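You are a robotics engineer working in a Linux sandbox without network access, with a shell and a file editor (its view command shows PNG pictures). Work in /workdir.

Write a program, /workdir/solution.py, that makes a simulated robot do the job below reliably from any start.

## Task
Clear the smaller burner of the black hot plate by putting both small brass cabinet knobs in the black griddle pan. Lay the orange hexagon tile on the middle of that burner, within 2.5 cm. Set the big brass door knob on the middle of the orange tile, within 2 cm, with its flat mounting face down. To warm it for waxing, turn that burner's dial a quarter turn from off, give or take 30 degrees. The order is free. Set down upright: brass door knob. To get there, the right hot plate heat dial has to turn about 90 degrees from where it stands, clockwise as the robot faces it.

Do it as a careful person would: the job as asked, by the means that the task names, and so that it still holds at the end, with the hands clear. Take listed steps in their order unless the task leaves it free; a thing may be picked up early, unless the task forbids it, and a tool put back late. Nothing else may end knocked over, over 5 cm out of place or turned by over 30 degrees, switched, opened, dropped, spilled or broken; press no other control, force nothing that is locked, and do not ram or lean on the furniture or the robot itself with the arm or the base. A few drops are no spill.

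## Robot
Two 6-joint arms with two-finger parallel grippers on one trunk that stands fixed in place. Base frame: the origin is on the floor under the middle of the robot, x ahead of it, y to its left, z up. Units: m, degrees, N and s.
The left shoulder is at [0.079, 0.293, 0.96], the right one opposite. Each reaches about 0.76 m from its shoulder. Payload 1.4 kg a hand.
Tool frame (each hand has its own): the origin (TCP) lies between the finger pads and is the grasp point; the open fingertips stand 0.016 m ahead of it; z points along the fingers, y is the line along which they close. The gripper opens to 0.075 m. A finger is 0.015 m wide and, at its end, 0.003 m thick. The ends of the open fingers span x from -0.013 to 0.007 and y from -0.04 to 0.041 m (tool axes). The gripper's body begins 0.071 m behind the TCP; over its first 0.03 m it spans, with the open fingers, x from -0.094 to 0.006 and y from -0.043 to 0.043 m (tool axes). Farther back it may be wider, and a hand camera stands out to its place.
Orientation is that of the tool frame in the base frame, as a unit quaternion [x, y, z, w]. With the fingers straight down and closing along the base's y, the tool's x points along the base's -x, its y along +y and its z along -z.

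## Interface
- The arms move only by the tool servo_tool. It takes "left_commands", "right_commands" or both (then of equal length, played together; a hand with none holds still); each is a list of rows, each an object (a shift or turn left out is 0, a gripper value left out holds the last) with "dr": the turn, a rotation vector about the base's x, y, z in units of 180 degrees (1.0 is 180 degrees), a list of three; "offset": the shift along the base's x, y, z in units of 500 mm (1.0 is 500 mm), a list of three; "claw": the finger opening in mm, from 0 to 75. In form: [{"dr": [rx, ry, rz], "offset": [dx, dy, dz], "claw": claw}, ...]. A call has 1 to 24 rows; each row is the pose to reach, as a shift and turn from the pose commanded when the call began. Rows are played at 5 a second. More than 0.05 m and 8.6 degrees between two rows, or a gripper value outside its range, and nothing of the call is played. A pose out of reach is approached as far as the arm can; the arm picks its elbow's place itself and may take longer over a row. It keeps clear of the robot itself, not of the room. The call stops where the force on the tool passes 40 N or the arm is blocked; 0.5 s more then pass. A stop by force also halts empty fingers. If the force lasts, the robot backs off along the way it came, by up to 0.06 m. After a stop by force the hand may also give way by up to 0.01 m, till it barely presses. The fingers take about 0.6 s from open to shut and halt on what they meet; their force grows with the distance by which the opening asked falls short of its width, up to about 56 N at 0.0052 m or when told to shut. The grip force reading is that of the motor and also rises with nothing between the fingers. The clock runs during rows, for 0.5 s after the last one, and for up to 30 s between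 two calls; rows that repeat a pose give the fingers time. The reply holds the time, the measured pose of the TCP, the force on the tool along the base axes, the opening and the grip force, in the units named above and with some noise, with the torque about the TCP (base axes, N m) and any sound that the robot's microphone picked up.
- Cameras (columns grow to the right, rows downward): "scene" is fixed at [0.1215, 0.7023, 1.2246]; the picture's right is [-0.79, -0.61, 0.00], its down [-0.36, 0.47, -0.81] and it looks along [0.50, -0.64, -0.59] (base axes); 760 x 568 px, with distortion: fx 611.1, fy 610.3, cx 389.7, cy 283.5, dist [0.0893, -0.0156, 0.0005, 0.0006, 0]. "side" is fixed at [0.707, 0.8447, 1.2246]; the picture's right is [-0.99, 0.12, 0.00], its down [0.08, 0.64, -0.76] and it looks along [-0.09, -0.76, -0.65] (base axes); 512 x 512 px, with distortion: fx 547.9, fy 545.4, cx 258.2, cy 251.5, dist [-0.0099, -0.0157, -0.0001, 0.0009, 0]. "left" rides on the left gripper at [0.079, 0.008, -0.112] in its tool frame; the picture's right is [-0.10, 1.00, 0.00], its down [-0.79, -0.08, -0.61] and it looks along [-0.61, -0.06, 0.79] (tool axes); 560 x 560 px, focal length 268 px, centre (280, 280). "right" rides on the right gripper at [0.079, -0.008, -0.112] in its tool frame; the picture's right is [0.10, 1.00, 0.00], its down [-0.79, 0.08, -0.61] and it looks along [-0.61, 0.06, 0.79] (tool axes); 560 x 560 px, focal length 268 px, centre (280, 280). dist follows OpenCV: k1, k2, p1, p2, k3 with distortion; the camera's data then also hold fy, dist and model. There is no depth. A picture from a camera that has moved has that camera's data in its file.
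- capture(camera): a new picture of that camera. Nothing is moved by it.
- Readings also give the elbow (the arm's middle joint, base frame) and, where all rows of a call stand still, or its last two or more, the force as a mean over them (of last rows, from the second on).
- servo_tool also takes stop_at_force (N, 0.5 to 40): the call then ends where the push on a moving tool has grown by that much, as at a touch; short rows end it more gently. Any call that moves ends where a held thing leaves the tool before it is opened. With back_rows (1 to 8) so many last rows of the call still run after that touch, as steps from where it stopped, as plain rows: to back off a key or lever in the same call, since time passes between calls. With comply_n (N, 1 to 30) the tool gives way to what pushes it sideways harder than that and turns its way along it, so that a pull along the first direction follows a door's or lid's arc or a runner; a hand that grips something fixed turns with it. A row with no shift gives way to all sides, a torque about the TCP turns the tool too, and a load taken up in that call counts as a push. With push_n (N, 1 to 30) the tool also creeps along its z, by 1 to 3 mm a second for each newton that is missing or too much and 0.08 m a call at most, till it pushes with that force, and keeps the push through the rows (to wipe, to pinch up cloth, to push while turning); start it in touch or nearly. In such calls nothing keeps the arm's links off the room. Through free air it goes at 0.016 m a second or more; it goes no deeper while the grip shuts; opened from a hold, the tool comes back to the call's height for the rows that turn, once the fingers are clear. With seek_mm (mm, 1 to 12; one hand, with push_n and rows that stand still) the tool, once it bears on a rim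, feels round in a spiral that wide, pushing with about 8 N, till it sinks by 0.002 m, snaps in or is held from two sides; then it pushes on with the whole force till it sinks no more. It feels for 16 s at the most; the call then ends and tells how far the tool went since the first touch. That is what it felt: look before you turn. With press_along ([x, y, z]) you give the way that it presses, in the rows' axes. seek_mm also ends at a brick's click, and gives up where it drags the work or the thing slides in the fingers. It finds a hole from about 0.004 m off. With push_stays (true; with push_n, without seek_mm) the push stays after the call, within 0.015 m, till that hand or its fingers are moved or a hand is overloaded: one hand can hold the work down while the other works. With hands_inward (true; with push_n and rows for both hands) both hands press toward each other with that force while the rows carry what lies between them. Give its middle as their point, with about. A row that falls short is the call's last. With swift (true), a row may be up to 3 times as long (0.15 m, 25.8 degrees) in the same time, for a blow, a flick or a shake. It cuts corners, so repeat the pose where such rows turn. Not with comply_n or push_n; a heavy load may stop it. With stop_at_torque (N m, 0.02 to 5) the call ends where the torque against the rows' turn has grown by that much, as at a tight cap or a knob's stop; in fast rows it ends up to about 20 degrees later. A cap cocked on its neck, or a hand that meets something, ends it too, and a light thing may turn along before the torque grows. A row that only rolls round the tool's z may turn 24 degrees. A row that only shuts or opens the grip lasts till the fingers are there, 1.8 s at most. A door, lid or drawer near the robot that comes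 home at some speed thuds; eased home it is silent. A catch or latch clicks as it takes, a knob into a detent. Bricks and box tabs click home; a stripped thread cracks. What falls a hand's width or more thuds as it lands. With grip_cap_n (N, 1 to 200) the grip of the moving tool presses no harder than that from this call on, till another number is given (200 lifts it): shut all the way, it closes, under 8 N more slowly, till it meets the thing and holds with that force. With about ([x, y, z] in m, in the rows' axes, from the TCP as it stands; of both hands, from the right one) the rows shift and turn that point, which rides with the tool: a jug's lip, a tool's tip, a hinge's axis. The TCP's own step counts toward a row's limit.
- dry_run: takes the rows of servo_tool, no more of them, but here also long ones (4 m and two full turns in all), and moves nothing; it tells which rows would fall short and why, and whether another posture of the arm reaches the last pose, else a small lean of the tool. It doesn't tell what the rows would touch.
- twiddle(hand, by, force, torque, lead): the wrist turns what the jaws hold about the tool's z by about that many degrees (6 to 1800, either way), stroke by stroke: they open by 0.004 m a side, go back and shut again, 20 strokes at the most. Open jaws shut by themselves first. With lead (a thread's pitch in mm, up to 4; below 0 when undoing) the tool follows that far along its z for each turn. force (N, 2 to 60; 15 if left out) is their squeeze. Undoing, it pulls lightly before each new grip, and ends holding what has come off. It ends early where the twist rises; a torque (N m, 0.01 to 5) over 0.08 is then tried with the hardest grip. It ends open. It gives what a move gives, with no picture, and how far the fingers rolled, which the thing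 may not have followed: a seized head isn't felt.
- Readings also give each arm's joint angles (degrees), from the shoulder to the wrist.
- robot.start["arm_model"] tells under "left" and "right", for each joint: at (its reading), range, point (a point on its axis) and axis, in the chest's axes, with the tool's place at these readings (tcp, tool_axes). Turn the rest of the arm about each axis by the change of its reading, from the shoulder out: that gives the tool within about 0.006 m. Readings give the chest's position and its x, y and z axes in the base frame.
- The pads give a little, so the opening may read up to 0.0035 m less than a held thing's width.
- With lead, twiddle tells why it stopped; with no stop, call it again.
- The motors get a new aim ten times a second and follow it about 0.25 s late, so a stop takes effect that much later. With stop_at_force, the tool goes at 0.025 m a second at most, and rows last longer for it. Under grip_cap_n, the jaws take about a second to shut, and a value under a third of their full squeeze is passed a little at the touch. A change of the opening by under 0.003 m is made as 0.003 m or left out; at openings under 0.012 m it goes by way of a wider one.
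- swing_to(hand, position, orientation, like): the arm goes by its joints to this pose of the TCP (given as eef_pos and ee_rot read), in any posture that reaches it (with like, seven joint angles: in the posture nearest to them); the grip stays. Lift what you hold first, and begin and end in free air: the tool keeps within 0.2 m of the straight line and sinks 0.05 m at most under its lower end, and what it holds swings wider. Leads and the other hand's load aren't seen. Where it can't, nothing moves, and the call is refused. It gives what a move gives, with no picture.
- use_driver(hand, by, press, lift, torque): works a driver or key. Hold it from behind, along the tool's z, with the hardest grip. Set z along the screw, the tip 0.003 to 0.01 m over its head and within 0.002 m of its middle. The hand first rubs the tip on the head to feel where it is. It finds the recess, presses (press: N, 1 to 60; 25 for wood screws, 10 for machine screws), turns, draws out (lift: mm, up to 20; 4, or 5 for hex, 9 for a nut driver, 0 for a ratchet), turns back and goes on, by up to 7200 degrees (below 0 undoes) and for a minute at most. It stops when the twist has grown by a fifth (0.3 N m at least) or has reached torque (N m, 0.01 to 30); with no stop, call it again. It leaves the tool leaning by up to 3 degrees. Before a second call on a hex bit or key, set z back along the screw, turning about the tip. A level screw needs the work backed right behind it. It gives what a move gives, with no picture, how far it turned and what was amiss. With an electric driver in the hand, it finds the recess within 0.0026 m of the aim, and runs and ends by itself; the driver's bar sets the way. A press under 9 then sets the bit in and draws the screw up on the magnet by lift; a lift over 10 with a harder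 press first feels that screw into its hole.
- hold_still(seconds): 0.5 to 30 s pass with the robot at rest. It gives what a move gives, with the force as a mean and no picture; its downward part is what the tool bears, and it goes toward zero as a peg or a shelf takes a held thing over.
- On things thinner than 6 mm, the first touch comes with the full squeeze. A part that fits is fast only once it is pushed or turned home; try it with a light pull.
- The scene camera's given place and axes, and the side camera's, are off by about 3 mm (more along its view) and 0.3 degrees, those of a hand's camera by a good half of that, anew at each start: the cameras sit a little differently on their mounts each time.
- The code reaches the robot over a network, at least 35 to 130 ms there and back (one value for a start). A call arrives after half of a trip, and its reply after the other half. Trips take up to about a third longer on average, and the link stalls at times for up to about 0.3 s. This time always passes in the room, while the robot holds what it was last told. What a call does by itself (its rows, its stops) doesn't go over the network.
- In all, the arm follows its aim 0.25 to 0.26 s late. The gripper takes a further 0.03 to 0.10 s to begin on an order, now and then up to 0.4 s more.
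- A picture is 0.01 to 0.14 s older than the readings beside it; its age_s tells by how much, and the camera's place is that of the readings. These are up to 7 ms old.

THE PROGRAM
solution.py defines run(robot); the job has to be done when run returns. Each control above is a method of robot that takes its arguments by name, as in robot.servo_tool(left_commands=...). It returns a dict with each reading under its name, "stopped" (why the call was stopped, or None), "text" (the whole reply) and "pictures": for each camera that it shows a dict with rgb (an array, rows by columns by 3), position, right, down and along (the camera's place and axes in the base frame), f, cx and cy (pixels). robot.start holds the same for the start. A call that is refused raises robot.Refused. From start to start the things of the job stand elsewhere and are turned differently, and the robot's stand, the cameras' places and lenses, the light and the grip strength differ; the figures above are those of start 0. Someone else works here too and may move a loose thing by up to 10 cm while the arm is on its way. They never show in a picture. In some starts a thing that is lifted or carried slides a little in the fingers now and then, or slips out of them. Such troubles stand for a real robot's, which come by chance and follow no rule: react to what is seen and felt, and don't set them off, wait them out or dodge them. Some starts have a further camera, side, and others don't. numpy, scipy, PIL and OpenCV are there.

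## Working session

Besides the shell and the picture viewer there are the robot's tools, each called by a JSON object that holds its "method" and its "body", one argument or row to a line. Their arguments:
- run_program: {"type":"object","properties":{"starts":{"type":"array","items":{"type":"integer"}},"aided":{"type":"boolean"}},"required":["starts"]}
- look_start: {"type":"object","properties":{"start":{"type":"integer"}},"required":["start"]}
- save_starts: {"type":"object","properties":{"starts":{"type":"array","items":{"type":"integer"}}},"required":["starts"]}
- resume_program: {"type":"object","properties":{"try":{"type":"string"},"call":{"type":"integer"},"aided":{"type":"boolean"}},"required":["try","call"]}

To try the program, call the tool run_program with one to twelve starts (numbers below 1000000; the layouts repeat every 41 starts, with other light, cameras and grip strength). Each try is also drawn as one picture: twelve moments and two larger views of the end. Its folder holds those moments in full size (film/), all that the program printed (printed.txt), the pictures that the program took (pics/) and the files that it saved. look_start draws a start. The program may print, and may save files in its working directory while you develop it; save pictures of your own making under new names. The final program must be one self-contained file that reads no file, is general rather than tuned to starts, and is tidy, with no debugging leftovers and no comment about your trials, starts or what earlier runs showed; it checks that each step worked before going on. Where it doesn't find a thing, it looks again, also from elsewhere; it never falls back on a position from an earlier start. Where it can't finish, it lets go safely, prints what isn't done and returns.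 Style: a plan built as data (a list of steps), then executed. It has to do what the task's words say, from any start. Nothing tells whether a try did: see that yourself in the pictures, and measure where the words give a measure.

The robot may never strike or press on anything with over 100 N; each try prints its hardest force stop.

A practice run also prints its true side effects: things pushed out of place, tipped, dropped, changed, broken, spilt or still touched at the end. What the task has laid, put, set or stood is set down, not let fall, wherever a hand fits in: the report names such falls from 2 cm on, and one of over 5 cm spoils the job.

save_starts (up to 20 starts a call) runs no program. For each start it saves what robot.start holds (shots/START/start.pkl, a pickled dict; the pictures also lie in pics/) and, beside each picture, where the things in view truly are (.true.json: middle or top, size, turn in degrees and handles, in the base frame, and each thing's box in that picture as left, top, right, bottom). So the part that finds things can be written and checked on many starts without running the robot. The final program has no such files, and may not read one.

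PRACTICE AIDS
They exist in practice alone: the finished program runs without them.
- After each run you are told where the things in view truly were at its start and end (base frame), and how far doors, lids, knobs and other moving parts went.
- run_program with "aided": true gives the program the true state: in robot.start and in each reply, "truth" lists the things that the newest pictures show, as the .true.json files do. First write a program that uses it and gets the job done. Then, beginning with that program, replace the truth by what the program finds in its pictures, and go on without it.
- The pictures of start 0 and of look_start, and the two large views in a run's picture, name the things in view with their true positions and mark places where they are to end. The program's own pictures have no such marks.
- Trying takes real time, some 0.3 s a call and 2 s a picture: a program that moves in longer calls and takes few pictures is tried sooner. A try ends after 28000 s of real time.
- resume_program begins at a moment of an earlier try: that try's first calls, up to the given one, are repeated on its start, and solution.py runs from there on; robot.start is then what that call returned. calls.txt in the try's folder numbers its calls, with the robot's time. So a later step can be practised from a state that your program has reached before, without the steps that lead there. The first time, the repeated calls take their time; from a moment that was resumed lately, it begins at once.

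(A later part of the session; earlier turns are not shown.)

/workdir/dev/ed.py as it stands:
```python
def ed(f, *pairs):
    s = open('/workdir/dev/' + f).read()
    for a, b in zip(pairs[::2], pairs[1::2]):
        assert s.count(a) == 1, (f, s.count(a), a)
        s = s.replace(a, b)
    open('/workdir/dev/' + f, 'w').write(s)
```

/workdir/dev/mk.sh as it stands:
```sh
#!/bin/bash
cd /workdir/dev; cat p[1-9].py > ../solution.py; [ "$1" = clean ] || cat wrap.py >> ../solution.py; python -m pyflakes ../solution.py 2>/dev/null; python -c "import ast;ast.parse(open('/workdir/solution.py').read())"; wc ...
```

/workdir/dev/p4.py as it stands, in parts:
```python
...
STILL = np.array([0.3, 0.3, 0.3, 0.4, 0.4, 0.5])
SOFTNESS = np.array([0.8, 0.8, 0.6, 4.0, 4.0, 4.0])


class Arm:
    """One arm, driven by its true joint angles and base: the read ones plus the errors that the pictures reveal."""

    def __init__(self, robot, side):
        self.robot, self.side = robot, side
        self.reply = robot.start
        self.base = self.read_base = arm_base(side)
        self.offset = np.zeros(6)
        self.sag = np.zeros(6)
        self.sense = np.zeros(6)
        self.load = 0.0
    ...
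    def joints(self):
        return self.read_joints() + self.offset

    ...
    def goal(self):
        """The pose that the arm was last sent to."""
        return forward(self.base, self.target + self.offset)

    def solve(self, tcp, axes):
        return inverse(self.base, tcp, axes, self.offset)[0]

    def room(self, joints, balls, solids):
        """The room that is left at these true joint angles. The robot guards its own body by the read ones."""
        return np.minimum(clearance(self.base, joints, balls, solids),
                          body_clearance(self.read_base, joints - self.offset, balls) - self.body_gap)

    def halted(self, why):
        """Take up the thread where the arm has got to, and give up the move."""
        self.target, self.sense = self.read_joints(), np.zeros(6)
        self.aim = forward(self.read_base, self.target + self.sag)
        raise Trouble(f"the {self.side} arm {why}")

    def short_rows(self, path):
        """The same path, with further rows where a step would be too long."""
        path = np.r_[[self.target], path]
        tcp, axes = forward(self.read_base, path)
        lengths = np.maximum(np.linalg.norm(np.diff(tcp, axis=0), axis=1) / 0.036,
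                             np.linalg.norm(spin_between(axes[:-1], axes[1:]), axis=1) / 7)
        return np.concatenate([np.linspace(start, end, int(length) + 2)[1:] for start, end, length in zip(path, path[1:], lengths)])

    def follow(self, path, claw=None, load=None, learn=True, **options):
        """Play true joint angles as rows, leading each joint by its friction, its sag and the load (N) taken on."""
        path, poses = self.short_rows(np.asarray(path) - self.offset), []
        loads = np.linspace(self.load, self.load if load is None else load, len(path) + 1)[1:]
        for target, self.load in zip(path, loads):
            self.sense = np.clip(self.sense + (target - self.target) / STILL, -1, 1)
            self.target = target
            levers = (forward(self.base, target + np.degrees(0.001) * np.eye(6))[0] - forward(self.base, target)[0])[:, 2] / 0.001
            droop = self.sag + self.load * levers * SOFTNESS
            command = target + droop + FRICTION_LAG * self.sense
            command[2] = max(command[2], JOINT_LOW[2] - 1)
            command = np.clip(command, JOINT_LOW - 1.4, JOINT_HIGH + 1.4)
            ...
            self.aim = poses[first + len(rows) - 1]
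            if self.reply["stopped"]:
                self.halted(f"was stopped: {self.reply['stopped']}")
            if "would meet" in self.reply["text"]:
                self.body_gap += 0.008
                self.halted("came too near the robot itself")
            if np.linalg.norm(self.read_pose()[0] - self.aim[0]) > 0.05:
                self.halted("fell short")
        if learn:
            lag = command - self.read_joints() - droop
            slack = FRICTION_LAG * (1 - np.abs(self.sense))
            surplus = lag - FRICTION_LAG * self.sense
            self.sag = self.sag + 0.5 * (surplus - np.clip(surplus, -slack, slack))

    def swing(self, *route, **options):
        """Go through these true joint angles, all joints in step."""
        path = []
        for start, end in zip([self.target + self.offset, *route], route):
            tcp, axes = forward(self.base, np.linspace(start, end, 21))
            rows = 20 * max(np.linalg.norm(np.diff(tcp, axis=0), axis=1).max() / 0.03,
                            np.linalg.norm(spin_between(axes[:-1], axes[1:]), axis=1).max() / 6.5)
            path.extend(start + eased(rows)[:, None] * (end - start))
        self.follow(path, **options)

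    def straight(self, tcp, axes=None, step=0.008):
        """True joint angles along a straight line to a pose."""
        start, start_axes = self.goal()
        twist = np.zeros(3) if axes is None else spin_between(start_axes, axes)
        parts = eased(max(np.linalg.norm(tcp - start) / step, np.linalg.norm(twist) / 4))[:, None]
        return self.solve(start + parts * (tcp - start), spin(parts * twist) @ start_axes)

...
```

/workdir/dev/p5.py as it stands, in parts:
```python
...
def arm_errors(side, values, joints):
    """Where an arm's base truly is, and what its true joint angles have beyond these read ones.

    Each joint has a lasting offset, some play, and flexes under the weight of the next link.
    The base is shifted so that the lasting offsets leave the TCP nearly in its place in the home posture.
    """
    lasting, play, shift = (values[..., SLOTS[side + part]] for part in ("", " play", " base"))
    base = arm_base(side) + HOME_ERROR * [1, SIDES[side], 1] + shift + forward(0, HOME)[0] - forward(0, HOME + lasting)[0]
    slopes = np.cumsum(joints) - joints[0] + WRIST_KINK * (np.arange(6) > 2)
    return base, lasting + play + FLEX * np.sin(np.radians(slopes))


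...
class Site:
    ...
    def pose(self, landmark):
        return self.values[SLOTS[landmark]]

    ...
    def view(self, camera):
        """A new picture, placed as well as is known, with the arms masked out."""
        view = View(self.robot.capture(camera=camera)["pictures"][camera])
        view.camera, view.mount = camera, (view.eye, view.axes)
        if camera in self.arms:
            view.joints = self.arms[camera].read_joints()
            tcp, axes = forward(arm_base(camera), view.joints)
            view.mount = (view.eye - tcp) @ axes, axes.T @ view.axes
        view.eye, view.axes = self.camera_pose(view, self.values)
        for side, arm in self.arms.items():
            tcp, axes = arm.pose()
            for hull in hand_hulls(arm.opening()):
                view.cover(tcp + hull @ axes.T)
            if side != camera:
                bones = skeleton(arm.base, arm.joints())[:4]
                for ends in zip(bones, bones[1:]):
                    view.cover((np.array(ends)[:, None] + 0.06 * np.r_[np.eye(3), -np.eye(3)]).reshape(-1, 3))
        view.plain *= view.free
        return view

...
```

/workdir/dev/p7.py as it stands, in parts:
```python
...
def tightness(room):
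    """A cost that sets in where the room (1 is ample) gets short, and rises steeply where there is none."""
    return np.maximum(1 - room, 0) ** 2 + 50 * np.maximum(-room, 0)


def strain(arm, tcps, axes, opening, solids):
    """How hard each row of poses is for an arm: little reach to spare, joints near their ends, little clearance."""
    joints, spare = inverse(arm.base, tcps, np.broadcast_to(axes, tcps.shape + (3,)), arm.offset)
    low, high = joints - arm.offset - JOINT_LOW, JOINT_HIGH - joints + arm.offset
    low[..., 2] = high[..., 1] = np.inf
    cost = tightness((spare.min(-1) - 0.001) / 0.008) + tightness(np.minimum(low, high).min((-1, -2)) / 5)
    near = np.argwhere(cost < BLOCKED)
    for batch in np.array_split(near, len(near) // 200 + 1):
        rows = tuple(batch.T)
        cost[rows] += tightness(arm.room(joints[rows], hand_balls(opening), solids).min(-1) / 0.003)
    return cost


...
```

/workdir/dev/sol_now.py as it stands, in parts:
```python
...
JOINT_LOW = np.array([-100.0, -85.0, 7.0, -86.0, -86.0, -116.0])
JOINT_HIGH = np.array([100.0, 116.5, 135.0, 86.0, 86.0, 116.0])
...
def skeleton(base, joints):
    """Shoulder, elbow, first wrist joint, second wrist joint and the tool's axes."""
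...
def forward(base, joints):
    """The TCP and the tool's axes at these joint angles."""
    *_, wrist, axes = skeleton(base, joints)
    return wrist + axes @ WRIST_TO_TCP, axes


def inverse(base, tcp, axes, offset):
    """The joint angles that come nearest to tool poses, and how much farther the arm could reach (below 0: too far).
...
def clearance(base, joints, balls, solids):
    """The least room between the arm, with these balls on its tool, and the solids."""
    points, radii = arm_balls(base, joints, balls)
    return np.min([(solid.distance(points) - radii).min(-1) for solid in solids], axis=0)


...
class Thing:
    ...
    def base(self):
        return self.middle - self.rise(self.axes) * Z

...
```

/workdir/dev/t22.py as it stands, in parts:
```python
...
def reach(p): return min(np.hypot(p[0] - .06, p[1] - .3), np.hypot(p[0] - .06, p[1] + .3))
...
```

```bash
cd /workdir/dev && cat > e.py <<'EOF'
from ed import ed
ed('p4.py',
'''SOFTNESS = np.array([0.8, 0.8, 0.6, 4.0, 4.0, 4.0])
''', '''SOFTNESS = np.array([0.8, 0.8, 0.6, 4.0, 4.0, 4.0])
MOST_SAG = np.array([0.4, 0.7, 1.0, 1.3, 0.6, 0.7])
POSTURE_LEEWAY = np.array([0.0, 1.5, 0.0, 0.0, 0.0, 0.0])
''',
'''    """One arm, driven by its true joint angles and base: the read ones plus the errors that the pictures reveal."""
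''', '''    """One arm. Its hand truly is where it would be with offsets on the read joint angles and a shifted base.

    The pictures reveal both. The arm is driven by these corrected angles; its links stand in the posture
    that takes the hand to the same pose from the unshifted base.
    """
''',
'''    def room(self, joints, balls, solids):
        """The room that is left at these true joint angles. The robot guards its own body by the read ones."""
        return np.minimum(clearance(self.base, joints, balls, solids),
''', '''    def posture(self, tcp, axes):
        """The angles at which the joints truly stand for poses, and how much farther the links could reach."""
        return inverse(self.read_base, tcp, axes, POSTURE_LEEWAY)

    def within_reach(self, joints):
        """The same joint angles, drawn in where the links could not follow."""
        return self.solve(*forward(self.read_base, self.posture(*forward(self.base, joints))[0]))

    def room(self, joints, balls, solids):
        """The room that is left at these joint angles. The robot guards its own body by the read ones."""
        return np.minimum(clearance(self.read_base, self.posture(*forward(self.base, joints))[0], balls, solids),
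''',
'''        """Play true joint angles as rows, leading each joint by its friction, its sag and the load (N) taken on."""
        path, poses = self.short_rows(np.asarray(path) - self.offset), []
''', '''        """Play joint angles as rows, leading each joint by its friction, its sag and the load (N) taken on."""
        path, poses = self.short_rows(self.within_reach(path) - self.offset), []
''',
'''        if learn:
            lag''', '''        if learn:
            if np.linalg.norm(self.pose()[0] - self.goal()[0]) > 0.02:
                self.halted("is not where it was sent")
            lag''',
'''            self.sag = self.sag + 0.5 * (surplus - np.clip(surplus, -slack, slack))
''', '''            self.sag = np.clip(self.sag + 0.5 * (surplus - np.clip(surplus, -slack, slack)), -MOST_SAG, MOST_SAG)
''',
'''        """Go through these true joint angles, all joints in step."""''', '''        """Go through these joint angles, all joints in step."""''',
'''        """True joint angles along a straight line to a pose."""''', '''        """Joint angles along a straight line to a pose."""''')
ed('p7.py',
'''    joints, spare = inverse(arm.base, tcps, np.broadcast_to(axes, tcps.shape + (3,)), arm.offset)
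    low, high = joints - arm.offset - JOINT_LOW, JOINT_HIGH - joints + arm.offset
    low[..., 2] = high[..., 1] = np.inf
    cost = tightness((spare.min(-1) - 0.001) / 0.008) + tightness(np.minimum(low, high).min((-1, -2)) / 5)
''', '''    axes = np.broadcast_to(axes, tcps.shape + (3,))
    (joints, spare), (posture, true_spare) = inverse(arm.base, tcps, axes, arm.offset), arm.posture(tcps, axes)
    low, high = np.minimum(joints - arm.offset, posture) - JOINT_LOW, JOINT_HIGH - np.maximum(joints - arm.offset, posture)
    low[..., 2] = high[..., 1] = np.inf
    cost = tightness((np.minimum(spare, true_spare).min(-1) - 0.001) / 0.008) + tightness(np.minimum(low, high).min((-1, -2)) / 5)
''')
ed('p5.py',
'''                bones = skeleton(arm.base, arm.joints())[:4]''', '''                bones = skeleton(arm.read_base, arm.posture(tcp, axes)[0])[:4]''',
'''    """Where an arm's base truly is, and what its true joint angles have beyond these read ones.
''', '''    """The shifted base of an arm, and the offsets on these read joint angles, that give its hand's true pose.
''')
EOF
python e.py && ./mk.sh && cat t11.py | head -40
```

```text
1816 ../solution.py
from ld import *
np.set_printoptions(precision=3,suppress=True,linewidth=220)
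def desc(m,k=-1):
    R=m.axes[k]; return '%s c%.1f h%d p%d'%(m.arm.side[0].upper(),m.cost,round(heading_of(R[:,2])),round(-np.degrees(np.arcsin(R[2,2]))))
def tr(f):
    try: return f()
    except Trouble as e: return 'XXXX'
rng=np.random.default_rng(int(sys.argv[2]) if len(sys.argv)>2 else 0)
for n in eval(sys.argv[1]):
    r=Fake(n); j=Job(r); A=j.arms; S=j.site; c,R=frame(n); h=heading_of(R[:,0]); t0=time.time()
    if len(sys.argv)>2:
        c=c+rng.normal(size=3)*.002
        for a in A: a.offset=rng.normal(size=6)*[1,.9,.9,1.8,1.8,2.5]
    S.values[:9]=[*c[:2],.44+c[2],h,*(c+R@[-.02,.24,0])[:2],*(c+R@[-.2396,-.415,0])[:2],h]
    j.box=Solid(S.point([-.14,-.235,0]),BOX_HALF,.49+c[2],h); tile,door,k1,k2=j.things; T=truth(n)
    for t in (tile,door,k1,k2): t.axes=np.eye(3)
    tile.middle=S.point([-.14,-.235,.0535]); tile.axes=turn(2,h+30); door.middle=np.array([t['centre'] for t in T if 'door' in t['name']][0])
    k1.middle=S.point([-.05,.015,.0875]); k2.middle=S.point([.01,.035,.0875]); out=[]
    def carry(th,g,goals):
        a,b,p=plan_carry(A,g,th.middle,goals,j.free_spots(th),j.obstacles(th)); th.middle=p; out.append(desc(a)+'>c%.1f'%b.cost)
    def push(m): tile.middle=tile.middle+m.slide; out.append('push %d w%d '%(m.opening*1e3,heading_of(m.slide)-h)+desc(m))
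    def lay():
        m=cheapest(j.scoops(),''); a=m.arm; a.pose=lambda:m.pose(-1)
        l=plan_lay(a,m.axes[-1],np.array([0,0,.04]),turn(0,90),j.burner(),j.obstacles(tile)); s=l.index//130*5; out.append('scoop '+desc(m)+' lay '+desc(l)+' s%d'%s)
        tile.middle=j.burner()+.0035*Z-s/1e3*level(bearing(a,j.burner()))
    def dl(_):
        m,s=plan_turn(A,S.point(DIAL_FOOT),h,90-j.dial,j.obstacles()); j.dial+=s; out.append('dial '+desc(m,2)+' %d'%s)
    j.carry,j.push=carry,push
    for _ in range(14):
        st=next((s for s in PLAN if not s.done(j)),None)
        if st is None: break
        try: {Job.lay_tile:lambda _:lay(),Job.turn_dial:dl}.get(st.action,st.action)(j)
        except Trouble as e: out.append('XXXX '+str(e)); break
    print(n,c[:2],'|'.join(out),'%.0fs'%(time.time()-t0),flush=True)
```

{"method": "run_program", "body": {
  "starts": [103,0,5,7,11,17,18,27,32,28,36,6],
  "aided": true
}}

```text
start 103: the program ran to its end; ended at 372 s after 185 calls; force stops 0; side effects: none; picture: runs/042_start103/film.png
truly, at the start (base frame, m): cabinet knob middle [0.59, -0.02, 0.527], turned 180.0 degrees; griddle pan middle [0.686, 0.167, 0.537], turned -30.0 degrees; cabinet knob middle [0.65, 0.0, 0.527], turned 180.0 degrees; hexagon floor tile middle [0.5, -0.27, 0.493], turned 180.0 degrees; right plate top [0.64, -0.035, 0.515], turned -90.0 degrees; brass door knob middle [0.594, -0.27, 0.472], turned -1.0 degrees; right hot plate heat dial middle [0.499, -0.035, 0.479], turned to 210.0 degrees (shut 210.0, open 0.0); soda cup middle [0.53, -0.525, 0.815], turned 180.0 degrees; left hot plate heat dial middle [0.499, 0.215, 0.479], turned to 210.0 degrees (shut 210.0, open 0.0); finish nail box middle [0.5, -0.27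, 0.465], turned 180.0 degrees; hot plate middle [0.635, 0.09, 0.477], turned -90.0 degrees
truly, at the end (base frame, m): cabinet knob middle [0.619, 0.167, 0.532], turned -162.0 degrees; griddle pan middle [0.686, 0.167, 0.537], turned -30.0 degrees; cabinet knob middle [0.586, 0.204, 0.532], turned -169.0 degrees; hexagon floor tile middle [0.644, -0.034, 0.518], turned -123.0 degrees; right plate top [0.64, -0.035, 0.515], turned -90.0 degrees; brass door knob middle [0.644, -0.035, 0.554], turned 50.0 degrees; right hot plate heat dial middle [0.498, -0.035, 0.479], turned to 121.6 degrees (shut 210.0, open 0.0); soda cup middle [0.53, -0.525, 0.815], turned 180.0 degrees
truly, parts that move: right hot plate heat dial turns from 210 (shut) to 0 (open) degrees: 210 at the start, 121.6 to 210 on the way, 121.6 at the end; left hot plate heat dial turns from 210 (shut) to 0 (open) degrees: 210 at the start, 210 to 210 on the way, 210 at the end; microwave door turns from 0 (shut) to 100 (open) degrees: 0 at the start, 0 to 0 on the way, 0 at the end

start 0: the program ran to its end; ended at 394 s after 192 calls; force stops 0; side effects: none; picture: runs/042_start0/film.png
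truly, at the start (base frame, m): cabinet knob middle [0.59, 0.03, 0.527], turned 180.0 degrees; griddle pan middle [0.686, 0.217, 0.537], turned -30.0 degrees; cabinet knob middle [0.65, 0.05, 0.527], turned 180.0 degrees; hexagon floor tile middle [0.5, -0.22, 0.493], turned 180.0 degrees; right plate top [0.64, 0.015, 0.515], turned -90.0 degrees; brass door knob middle [0.619, -0.248, 0.472], turned 51.0 degrees; right hot plate heat dial middle [0.499, 0.015, 0.479], turned to 210.0 degrees (shut 210.0, open 0.0); soda cup middle [0.53, -0.475, 0.815], turned 180.0 degrees; finish nail box middle [0.5, -0.22, 0.465], turned 180.0 degrees; left hot plate heat dial middle [0.499, 0.265, 0.479], turned to 210.0 degrees (shut 210.0, open 0.0); hot plate middle [0.635, 0.14, 0.477], turned -90.0 degrees
truly, at the end (base frame, m): cabinet knob middle [0.592, 0.23, 0.532], turned -130.0 degrees; griddle pan middle [0.686, 0.217, 0.537], turned -30.0 degrees; cabinet knob middle [0.621, 0.286, 0.532], turned -159.0 degrees; hexagon floor tile middle [0.644, 0.013, 0.518], turned -125.0 degrees; right plate top [0.64, 0.015, 0.515], turned -90.0 degrees; brass door knob middle [0.647, 0.014, 0.554], turned 56.0 degrees; right hot plate heat dial middle [0.498, 0.015, 0.479], turned to 119.7 degrees (shut 210.0, open 0.0); soda cup middle [0.53, -0.475, 0.815], turned 180.0 degrees
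truly, parts that move: right hot plate heat dial turns from 210 (shut) to 0 (open) degrees: 210 at the start, 119.7 to 210 on the way, 119.7 at the end; left hot plate heat dial turns from 210 (shut) to 0 (open) degrees: 210 at the start, 210 to 210 on the way, 210 at the end; microwave door turns from 0 (shut) to 100 (open) degrees: 0 at the start, 0 to 0 on the way, 0 at the end

start 5: the program ran to its end; ended at 292 s after 149 calls; force stops 0; side effects: none; picture: runs/042_start5/film.png
truly, at the start (base frame, m): cabinet knob middle [0.59, 0.03, 0.527], turned 180.0 degrees; griddle pan middle [0.686, 0.217, 0.537], turned -30.0 degrees; cabinet knob middle [0.65, 0.05, 0.527], turned 180.0 degrees; hexagon floor tile middle [0.5, -0.22, 0.493], turned 180.0 degrees; right plate top [0.64, 0.015, 0.515], turned -90.0 degrees; brass door knob middle [0.608, -0.169, 0.472], turned -41.0 degrees; right hot plate heat dial middle [0.499, 0.015, 0.479], turned to 210.0 degrees (shut 210.0, open 0.0); soda cup middle [0.53, -0.475, 0.815], turned 180.0 degrees; finish nail box middle [0.5, -0.22, 0.465], turned 180.0 degrees; left hot plate heat dial middle [0.499, 0.265, 0.479], turned to 210.0 degrees (shut 210.0, open 0.0); hot plate middle [0.635, 0.14, 0.477], turned -90.0 degrees; takeout box middle [0.7, -0.51, 0.77], turned -90.0 degrees; microwave door middle [0.448, -0.614, 0.591], turned to 0.0 degrees (shut 0.0, open 100.0)
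truly, at the end (base frame, m): cabinet knob middle [0.623, 0.217, 0.532], turned -163.0 degrees; griddle pan middle [0.686, 0.217, 0.537], turned -30.0 degrees; cabinet knob middle [0.589, 0.252, 0.532], turned -163.0 degrees; hexagon floor tile middle [0.643, 0.016, 0.518], turned -126.0 degrees; right plate top [0.64, 0.015, 0.515], turned -90.0 degrees; brass door knob middle [0.643, 0.017, 0.554], turned -56.0 degrees; right hot plate heat dial middle [0.498, 0.015, 0.479], turned to 124.6 degrees (shut 210.0, open 0.0); soda cup middle [0.53, -0.475, 0.815], turned 180.0 degrees
truly, parts that move: right hot plate heat dial turns from 210 (shut) to 0 (open) degrees: 210 at the start, 124.6 to 210 on the way, 124.6 at the end; left hot plate heat dial turns from 210 (shut) to 0 (open) degrees: 210 at the start, 210 to 210 on the way, 210 at the end; microwave door turns from 0 (shut) to 100 (open) degrees: 0 at the start, 0 to 0 on the way, 0 at the end

start 7: the program ran to its end; ended at 292 s after 145 calls; force stops 0; side effects: none; picture: runs/042_start7/film.png
truly, at the start (base frame, m): cabinet knob middle [0.59, 0.03, 0.527], turned 180.0 degrees; griddle pan middle [0.686, 0.217, 0.537], turned -30.0 degrees; cabinet knob middle [0.65, 0.05, 0.527], turned 180.0 degrees; hexagon floor tile middle [0.5, -0.22, 0.493], turned 180.0 degrees; right plate top [0.64, 0.015, 0.515], turned -90.0 degrees; brass door knob middle [0.603, -0.225, 0.472], turned 71.0 degrees; right hot plate heat dial middle [0.499, 0.015, 0.479], turned to 210.0 degrees (shut 210.0, open 0.0); soda cup middle [0.53, -0.475, 0.815], turned 180.0 degrees; left hot plate heat dial middle [0.499, 0.265, 0.479], turned to 210.0 degrees (shut 210.0, open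 0.0); finish nail box middle [0.5, -0.22, 0.465], turned 180.0 degrees; hot plate middle [0.635, 0.14, 0.477], turned -90.0 degrees
truly, at the end (base frame, m): cabinet knob middle [0.622, 0.218, 0.532], turned -163.0 degrees; griddle pan middle [0.686, 0.217, 0.537], turned -30.0 degrees; cabinet knob middle [0.586, 0.254, 0.532], turned -163.0 degrees; hexagon floor tile middle [0.645, 0.015, 0.518], turned -124.0 degrees; right plate top [0.64, 0.015, 0.515], turned -90.0 degrees; brass door knob middle [0.645, 0.014, 0.554], turned 77.0 degrees; right hot plate heat dial middle [0.498, 0.015, 0.479], turned to 125.1 degrees (shut 210.0, open 0.0); soda cup middle [0.53, -0.475, 0.815], turned 180.0 degrees
truly, parts that move: right hot plate heat dial turns from 210 (shut) to 0 (open) degrees: 210 at the start, 125.1 to 210 on the way, 125.1 at the end; left hot plate heat dial turns from 210 (shut) to 0 (open) degrees: 210 at the start, 210 to 210 on the way, 210 at the end; microwave door turns from 0 (shut) to 100 (open) degrees: 0 at the start, 0 to 0 on the way, 0 at the end

start 11: the program ran to its end; ended at 466 s after 232 calls; force stops 0; side effects: none; picture: runs/042_start11/film.png
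truly, at the start (base frame, m): cabinet knob middle [0.59, 0.03, 0.527], turned 180.0 degrees; griddle pan middle [0.686, 0.217, 0.537], turned -30.0 degrees; cabinet knob middle [0.65, 0.05, 0.527], turned 180.0 degrees; hexagon floor tile middle [0.5, -0.22, 0.493], turned 180.0 degrees; right plate top [0.64, 0.015, 0.515], turned -90.0 degrees; brass door knob middle [0.601, -0.26, 0.472], turned -21.0 degrees; right hot plate heat dial middle [0.499, 0.015, 0.479], turned to 210.0 degrees (shut 210.0, open 0.0); soda cup middle [0.53, -0.475, 0.815], turned 180.0 degrees; left hot plate heat dial middle [0.499, 0.265, 0.479], turned to 210.0 degrees (shut 210.0, open 0.0); takeout box middle [0.7, -0.51, 0.77], turned -90.0 degrees; finish nail box middle [0.5, -0.22, 0.465], turned 180.0 degrees; hot plate middle [0.635, 0.14, 0.477], turned -90.0 degrees; microwave door middle [0.448, -0.614, 0.591], turned to 0.0 degrees (shut 0.0, open 100.0); takeout box middle [0.57, -0.69, 0.76], turned -90.0 degrees
truly, at the end (base frame, m): cabinet knob middle [0.619, 0.219, 0.532], turned -164.0 degrees; griddle pan middle [0.686, 0.217, 0.537], turned -30.0 degrees; cabinet knob middle [0.595, 0.277, 0.532], turned -160.0 degrees; hexagon floor tile middle [0.645, 0.015, 0.518], turned -124.0 degrees; right plate top [0.64, 0.015, 0.515], turned -90.0 degrees; brass door knob middle [0.521, -0.301, 0.472], turned -7.0 degrees; right hot plate heat dial middle [0.499, 0.015, 0.479], turned to 210.0 degrees (shut 210.0, open 0.0); soda cup middle [0.53, -0.475, 0.815], turned 180.0 degrees
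truly, parts that move: right hot plate heat dial turns from 210 (shut) to 0 (open) degrees: 210 at the start, 210 to 210 on the way, 210 at the end; left hot plate heat dial turns from 210 (shut) to 0 (open) degrees: 210 at the start, 210 to 210 on the way, 210 at the end; microwave door turns from 0 (shut) to 100 (open) degrees: 0 at the start, 0 to 0 on the way, 0 at the end

start 17: the program ran to its end; ended at 287 s after 142 calls; force stops 0; side effects: none; picture: runs/042_start17/film.png
truly, at the start (base frame, m): cabinet knob middle [0.59, 0.03, 0.527], turned -180.0 degrees; griddle pan middle [0.686, 0.217, 0.537], turned -30.0 degrees; cabinet knob middle [0.65, 0.05, 0.527], turned -180.0 degrees; hexagon floor tile middle [0.5, -0.22, 0.493], turned 180.0 degrees; right plate top [0.64, 0.015, 0.515], turned -90.0 degrees; brass door knob middle [0.618, -0.259, 0.472], turned -149.0 degrees; right hot plate heat dial middle [0.499, 0.015, 0.479], turned to 210.0 degrees (shut 210.0, open 0.0); soda cup middle [0.53, -0.475, 0.815], turned 180.0 degrees; finish nail box middle [0.5, -0.22, 0.465], turned 180.0 degrees; left hot plate heat dial middle [0.499, 0.265, 0.479], turned to 210.0 degrees (shut 210.0, open 0.0); hot plate middle [0.635, 0.14, 0.477], turned -90.0 degrees; takeout box middle [0.7, -0.51, 0.77], turned -90.0 degrees
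truly, at the end (base frame, m): cabinet knob middle [0.627, 0.22, 0.532], turned -162.0 degrees; griddle pan middle [0.686, 0.217, 0.537], turned -30.0 degrees; cabinet knob middle [0.657, 0.049, 0.527], turned -168.0 degrees; hexagon floor tile middle [0.5, -0.22, 0.493], turned 180.0 degrees; right plate top [0.64, 0.015, 0.515], turned -90.0 degrees; brass door knob middle [0.618, -0.259, 0.472], turned -149.0 degrees; right hot plate heat dial middle [0.499, 0.015, 0.479], turned to 210.0 degrees (shut 210.0, open 0.0); soda cup middle [0.53, -0.475, 0.815], turned 180.0 degrees
truly, parts that move: right hot plate heat dial turns from 210 (shut) to 0 (open) degrees: 210 at the start, 210 to 210 on the way, 210 at the end; left hot plate heat dial turns from 210 (shut) to 0 (open) degrees: 210 at the start, 210 to 210 on the way, 210 at the end

start 18: the program ran to its end; ended at 377 s after 184 calls; force stops 0; side effects: none; picture: runs/042_start18/film.png
truly, at the start (base frame, m): cabinet knob middle [0.59, -0.02, 0.527], turned 180.0 degrees; griddle pan middle [0.686, 0.167, 0.537], turned -30.0 degrees; cabinet knob middle [0.65, 0.0, 0.527], turned 180.0 degrees; hexagon floor tile middle [0.5, -0.27, 0.493], turned 180.0 degrees; right plate top [0.64, -0.035, 0.515], turned -90.0 degrees; brass door knob middle [0.632, -0.281, 0.472], turned -118.0 degrees; right hot plate heat dial middle [0.499, -0.035, 0.479], turned to 210.0 degrees (shut 210.0, open 0.0); left hot plate heat dial middle [0.499, 0.215, 0.479], turned to 210.0 degrees (shut 210.0, open 0.0); soda cup middle [0.53, -0.525, 0.815], turned 180.0 degrees; finish nail box middle [0.5, -0.27, 0.465], turned 180.0 degrees; hot plate middle [0.635, 0.09,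 0.477], turned -90.0 degrees
truly, at the end (base frame, m): cabinet knob middle [0.623, 0.165, 0.532], turned -171.0 degrees; griddle pan middle [0.686, 0.167, 0.537], turned -30.0 degrees; cabinet knob middle [0.584, 0.201, 0.532], turned -167.0 degrees; hexagon floor tile middle [0.644, -0.036, 0.518], turned -124.0 degrees; right plate top [0.64, -0.035, 0.515], turned -90.0 degrees; brass door knob middle [0.647, -0.036, 0.554], turned -109.0 degrees; right hot plate heat dial middle [0.499, -0.035, 0.479], turned to 121.4 degrees (shut 210.0, open 0.0); soda cup middle [0.53, -0.525, 0.815], turned 180.0 degrees
truly, parts that move: right hot plate heat dial turns from 210 (shut) to 0 (open) degrees: 210 at the start, 121.4 to 210 on the way, 121.4 at the end; left hot plate heat dial turns from 210 (shut) to 0 (open) degrees: 210 at the start, 210 to 210 on the way, 210 at the end; microwave door turns from 0 (shut) to 100 (open) degrees: 0 at the start, 0 to 0 on the way, 0 at the end

start 27: the program ran to its end; ended at 387 s after 193 calls; force stops 0; side effects: none; picture: runs/042_start27/film.png
truly, at the start (base frame, m): cabinet knob middle [0.59, 0.03, 0.527], turned 180.0 degrees; griddle pan middle [0.686, 0.217, 0.537], turned -30.0 degrees; cabinet knob middle [0.65, 0.05, 0.527], turned 180.0 degrees; hexagon floor tile middle [0.5, -0.22, 0.493], turned 180.0 degrees; right plate top [0.64, 0.015, 0.515], turned -90.0 degrees; brass door knob middle [0.617, -0.213, 0.472], turned 139.0 degrees; right hot plate heat dial middle [0.499, 0.015, 0.479], turned to 210.0 degrees (shut 210.0, open 0.0); soda cup middle [0.53, -0.475, 0.815], turned 180.0 degrees; left hot plate heat dial middle [0.499, 0.265, 0.479],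 turned to 210.0 degrees (shut 210.0, open 0.0); finish nail box middle [0.5, -0.22, 0.465], turned 180.0 degrees; hot plate middle [0.635, 0.14, 0.477], turned -90.0 degrees
truly, at the end (base frame, m): cabinet knob middle [0.619, 0.218, 0.532], turned -165.0 degrees; griddle pan middle [0.686, 0.217, 0.537], turned -30.0 degrees; cabinet knob middle [0.588, 0.251, 0.532], turned -164.0 degrees; hexagon floor tile middle [0.642, 0.019, 0.518], turned -118.0 degrees; right plate top [0.64, 0.015, 0.515], turned -90.0 degrees; brass door knob middle [0.642, 0.016, 0.554], turned 159.0 degrees; right hot plate heat dial middle [0.498, 0.015, 0.479], turned to 119.9 degrees (shut 210.0, open 0.0); soda cup middle [0.53, -0.475, 0.815], turned 180.0 degrees
truly, parts that move: right hot plate heat dial turns from 210 (shut) to 0 (open) degrees: 210 at the start, 119.9 to 210 on the way, 119.9 at the end; left hot plate heat dial turns from 210 (shut) to 0 (open) degrees: 210 at the start, 210 to 210 on the way, 210 at the end; microwave door turns from 0 (shut) to 100 (open) degrees: 0 at the start, 0 to 0 on the way, 0 at the end

start 32: the program ran to its end; ended at 404 s after 211 calls; force stops 0; side effects: none; picture: runs/042_start32/film.png
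truly, at the start (base frame, m): cabinet knob middle [0.59, 0.03, 0.527], turned 180.0 degrees; griddle pan middle [0.686, 0.217, 0.537], turned -30.0 degrees; cabinet knob middle [0.65, 0.05, 0.527], turned 180.0 degrees; hexagon floor tile middle [0.5, -0.22, 0.493], turned 180.0 degrees; right plate top [0.64, 0.015, 0.515], turned -90.0 degrees; brass door knob middle [0.635, -0.243, 0.472], turned -47.0 degrees; right hot plate heat dial middle [0.499, 0.015, 0.479], turned to 210.0 degrees (shut 210.0, open 0.0); soda cup middle [0.53, -0.475, 0.815], turned 180.0 degrees; finish nail box middle [0.5, -0.22, 0.465], turned 180.0 degrees; left hot plate heat dial middle [0.499, 0.265, 0.479], turned to 210.0 degrees (shut 210.0, open 0.0); hot plate middle [0.635, 0.14, 0.477], turned -90.0 degrees; takeout box middle [0.7, -0.51, 0.77], turned -90.0 degrees; microwave door middle [0.448, -0.614, 0.591], turned to 0.0 degrees (shut 0.0, open 100.0)
truly, at the end (base frame, m): cabinet knob middle [0.627, 0.218, 0.532], turned -160.0 degrees; griddle pan middle [0.686, 0.217, 0.537], turned -30.0 degrees; cabinet knob middle [0.588, 0.255, 0.532], turned -162.0 degrees; hexagon floor tile middle [0.645, 0.015, 0.518], turned -128.0 degrees; right plate top [0.64, 0.015, 0.515], turned -90.0 degrees; brass door knob middle [0.642, 0.016, 0.554], turned -23.0 degrees; right hot plate heat dial middle [0.498, 0.015, 0.479], turned to 120.0 degrees (shut 210.0, open 0.0); soda cup middle [0.53, -0.475, 0.815], turned 180.0 degrees
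truly, parts that move: right hot plate heat dial turns from 210 (shut) to 0 (open) degrees: 210 at the start, 120 to 210 on the way, 120 at the end; left hot plate heat dial turns from 210 (shut) to 0 (open) degrees: 210 at the start, 210 to 210 on the way, 210 at the end; microwave door turns from 0 (shut) to 100 (open) degrees: 0 at the start, 0 to 0 on the way, 0 at the end

start 28: the program ran to its end; ended at 436 s after 219 calls; force stops 6, the hardest at 40 N; side effects: none; picture: runs/042_start28/film.png
truly, at the start (base frame, m): cabinet knob middle [0.438, -0.396, 0.527], turned 135.0 degrees; griddle pan middle [0.638, -0.331, 0.537], turned -75.0 degrees; cabinet knob middle [0.495, -0.424, 0.527], turned 135.0 degrees; hexagon floor tile middle [0.198, -0.509, 0.493], turned 135.0 degrees; right plate top [0.463, -0.442, 0.515], turned -135.0 degrees; brass door knob middle [0.252, -0.655, 0.472], turned 119.0 degrees; right hot plate heat dial middle [0.363, -0.342, 0.479], turned to 210.0 degrees (shut 210.0, open 0.0); hot plate middle [0.548, -0.35, 0.477], turned -135.0 degrees; finish nail box middle [0.198, -0.509, 0.465], turned 135.0 degrees; left hot plate heat dial middle [0.54, -0.165, 0.479], turned to 210.0 degrees (shut 210.0, open 0.0)
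truly, at the end (base frame, m): cabinet knob middle [0.6, -0.281, 0.532], turned 154.0 degrees; griddle pan middle [0.638, -0.331, 0.537], turned -75.0 degrees; cabinet knob middle [0.618, -0.221, 0.532], turned 159.0 degrees; hexagon floor tile middle [0.189, -0.5, 0.493], turned 149.0 degrees; right plate top [0.463, -0.442, 0.515], turned -135.0 degrees; brass door knob middle [0.252, -0.655, 0.472], turned 119.0 degrees; right hot plate heat dial middle [0.363, -0.342, 0.479], turned to 210.0 degrees (shut 210.0, open 0.0); soda cup middle [0.039, -0.711, 0.815], turned 135.0 degrees
truly, parts that move: right hot plate heat dial turns from 210 (shut) to 0 (open) degrees: 210 at the start, 210 to 210 on the way, 210 at the end; left hot plate heat dial turns from 210 (shut) to 0 (open) degrees: 210 at the start, 210 to 210 on the way, 210 at the end; microwave door turns from 0 (shut) to 100 (open) degrees: 0 at the start, 0 to 0 on the way, 0 at the end

start 36: the program ran to its end; ended at 390 s after 197 calls; force stops 0; side effects: none; picture: runs/042_start36/film.png
truly, at the start (base frame, m): cabinet knob middle [0.509, -0.396, 0.527], turned 135.0 degrees; griddle pan middle [0.709, -0.331, 0.537], turned -75.0 degrees; cabinet knob middle [0.566, -0.424, 0.527], turned 135.0 degrees; hexagon floor tile middle [0.269, -0.509, 0.493], turned 135.0 degrees; right plate top [0.534, -0.442, 0.515], turned -135.0 degrees; brass door knob middle [0.374, -0.575, 0.472], turned -8.0 degrees; right hot plate heat dial middle [0.434, -0.342, 0.479], turned to 210.0 degrees (shut 210.0, open 0.0); soda cup middle [0.11, -0.711, 0.815], turned 135.0 degrees; finish nail box middle [0.269, -0.509, 0.465], turned 135.0 degrees
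truly, at the end (base frame, m): cabinet knob middle [0.626, -0.294, 0.532], turned 150.0 degrees; griddle pan middle [0.708, -0.331, 0.537], turned -75.0 degrees; cabinet knob middle [0.632, -0.229, 0.532], turned 157.0 degrees; hexagon floor tile middle [0.536, -0.442, 0.518], turned -167.0 degrees; right plate top [0.534, -0.442, 0.515], turned -135.0 degrees; brass door knob middle [0.537, -0.445, 0.554], turned 15.0 degrees; right hot plate heat dial middle [0.434, -0.342, 0.479], turned to 118.9 degrees (shut 210.0, open 0.0); soda cup middle [0.11, -0.711, 0.815], turned 135.0 degrees
truly, parts that move: right hot plate heat dial turns from 210 (shut) to 0 (open) degrees: 210 at the start, 118.9 to 210 on the way, 118.9 at the end; left hot plate heat dial turns from 210 (shut) to 0 (open) degrees: 210 at the start, 210 to 210 on the way, 210 at the end; microwave door turns from 0 (shut) to 100 (open) degrees: 0 at the start, 0 to 0 on the way, 0 at the end

start 6: the program ran to its end; ended at 321 s after 160 calls; force stops 0; side effects: none; picture: runs/042_start6/film.png
truly, at the start (base frame, m): cabinet knob middle [0.59, -0.07, 0.527], turned 180.0 degrees; griddle pan middle [0.686, 0.117, 0.537], turned -30.0 degrees; cabinet knob middle [0.65, -0.05, 0.527], turned 180.0 degrees; hexagon floor tile middle [0.5, -0.32, 0.493], turned 180.0 degrees; right plate top [0.64, -0.085, 0.515], turned -90.0 degrees; brass door knob middle [0.629, -0.282, 0.472], turned 36.0 degrees; right hot plate heat dial middle [0.499, -0.085, 0.479], turned to 210.0 degrees (shut 210.0, open 0.0); left hot plate heat dial middle [0.499, 0.165, 0.479], turned to 210.0 degrees (shut 210.0, open 0.0); soda cup middle [0.53, -0.575, 0.815], turned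 180.0 degrees; hot plate middle [0.635, 0.04, 0.477], turned -90.0 degrees
truly, at the end (base frame, m): cabinet knob middle [0.621, 0.118, 0.532], turned -165.0 degrees; griddle pan middle [0.685, 0.117, 0.537], turned -30.0 degrees; cabinet knob middle [0.564, 0.121, 0.532], turned -163.0 degrees; hexagon floor tile middle [0.647, -0.081, 0.518], turned 169.0 degrees; right plate top [0.64, -0.085, 0.515], turned -90.0 degrees; brass door knob middle [0.644, -0.085, 0.554], turned 55.0 degrees; right hot plate heat dial middle [0.498, -0.085, 0.479], turned to 117.5 degrees (shut 210.0, open 0.0); soda cup middle [0.53, -0.575, 0.815], turned 180.0 degrees
truly, parts that move: right hot plate heat dial turns from 210 (shut) to 0 (open) degrees: 210 at the start, 117.5 to 210 on the way, 117.5 at the end; left hot plate heat dial turns from 210 (shut) to 0 (open) degrees: 210 at the start, 210 to 210 on the way, 210 at the end; microwave door turns from 0 (shut) to 100 (open) degrees: 0 at the start, 0 to 0 on the way, 0 at the end
```

```bash
cd /workdir/dev; ./sm.sh 042; wc -l p*.py; cat sm.sh lg.sh mk.sh
```

```text
042_start0: K1 {the second cabinet knob is no longer where it was} K1 K1 K2 draw lay door dial dial DONE 
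042_start103: K1 {the left arm was stopped: stopped in row 4 (left hand): the held thing} K1 K2 (drag) K2 draw lay door dial DONE 
042_start11: K1 K2 draw lay door {the right arm was stopped: stopped in row 7 (right hand): the held thi} door (drag) door (drag) door (drag) door (drag) door (drag) door {the right arm was stopped: stopped in row 5 (right hand): the held thi} Not done: the door knob upright on the tile's middle; the dial a quarter turn from off 
042_start17: K1 K2 {the fingers did not meet the first cabinet knob} K2 {the fingers did not meet the first cabinet knob} Trouble while letting go: the left arm was stopped: stopped in row 8 (left hand): the arm was blocked; the commanded pose is now the measured one K2 {the left arm is not where it was sent} Trouble while letting go: the left arm was stopped: stopped in row 8 (left hand): the arm was blocked; the commanded pose is now the measured one K2 {the left arm is not where it was sent} Trouble while letting go: the left arm fell short {the left arm is not where it was sent} K2 {the fingers did not meet the first cabinet knob} Trouble while letting go: the left arm was stopped: stopped in row 8 (
042_start18: K1 K2 (drag) K2 {the left arm was stopped: stopped in row 4 (left hand): the held thing} K2 draw lay door dial DONE 
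042_start27: K1 K2 draw lay door (drag) door (drag) door dial dial DONE 
042_start28: K1 {the right arm was stopped: stopped in row 4 (right hand): the held thi} K1 {the right arm was stopped: stopped in row 4 (right hand): the held thi} K1 K2 lay {the fingers did not get hold of the tile} draw {the right arm was stopped: stopped in row 8 (right hand): the force on} draw {the right arm was stopped: stopped in row 8 (right hand): the force on} draw {the right arm was stopped: stopped in row 8 (right hand): the force on} draw {the right arm was stopped: stopped in row 8 (right hand): the force on} draw {the right arm was stopped: stopped in row 8 (right hand): the force on} draw draw draw {the right arm was stopped: stopped in row 8 (right hand): the force on} Not done: the til
042_start32: K1 {the second cabinet knob is no longer where it was} K1 K2 draw lay door (drag) door (drag) door dial dial DONE 
042_start36: K1 {the right arm was stopped: stopped in row 4 (right hand): the held thi} K1 {the right arm was stopped: stopped in row 8 (right hand): the arm was } K2 {the right arm was stopped: stopped in row 3 (right hand): the held thi} K2 draw lay door dial dial {the dial does not stand as reckoned} dial DONE 
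042_start5: K1 K2 draw lay door dial DONE 
042_start6: K1 K2 {the second cabinet knob is no longer where it was} K2 draw draw lay door dial DONE 
042_start7: K1 K2 draw lay door dial DONE 
  115 p1.py
  180 p2.py
   79 p3.py
  177 p4.py
  206 p5.py
  167 p6.py
  335 p7.py
  219 p8.py
  260 p9.py
    2 pm.py
   30 pv.py
   10 pv2.py
   18 pv3.py
    9 pv4.py
   11 pv5.py
   16 pv6.py
   12 pv7.py
   17 pv8.py
   26 pv9.py
 1889 total
#!/bin/bash
# sm.sh run-prefix : one line of steps for each start
for d in /workdir/runs/$1_*; do echo "$(basename $d): $(grep -E '^(Next|Trouble|Not done|The job|Traceback|[A-Za-z]*Error)|dragged' $d/printed.txt | sed -E 's/Next: one.*/K1/; s/Next: both.*/K2/; s/Next: the tile drawn.*/draw/; s/Next: the tile on the burner$/lay/; s/Next: the tile on the burner.s.*/nudge/; s/Next: the door.*/door/; s/Next: the dial.*/dial/; s/.*dragged.*/(drag)/; s/Trouble: (.{0,70}).*/{\1}/; s/The job is done./DONE/' | tr '\n' ' ' | cut -c1-700)"; done
#!/bin/bash
# lg.sh run [from-regex] [to-regex]
grep -vE '^\s*$|TEXT stops so far: [0-9]+, the hardest at [0-9]+ N \[' /workdir/runs/$1/printed.txt | cut -c1-190 | sed -n "/${2:-.}/,/${3:-^cpu}/p"
#!/bin/bash
cd /workdir/dev; cat p[1-9].py > ../solution.py; [ "$1" = clean ] || cat wrap.py >> ../solution.py; python -m pyflakes ../solution.py 2>/dev/null; python -c "import ast;ast.parse(open('/workdir/solution.py').read())"; wc -l ../solution.py
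```

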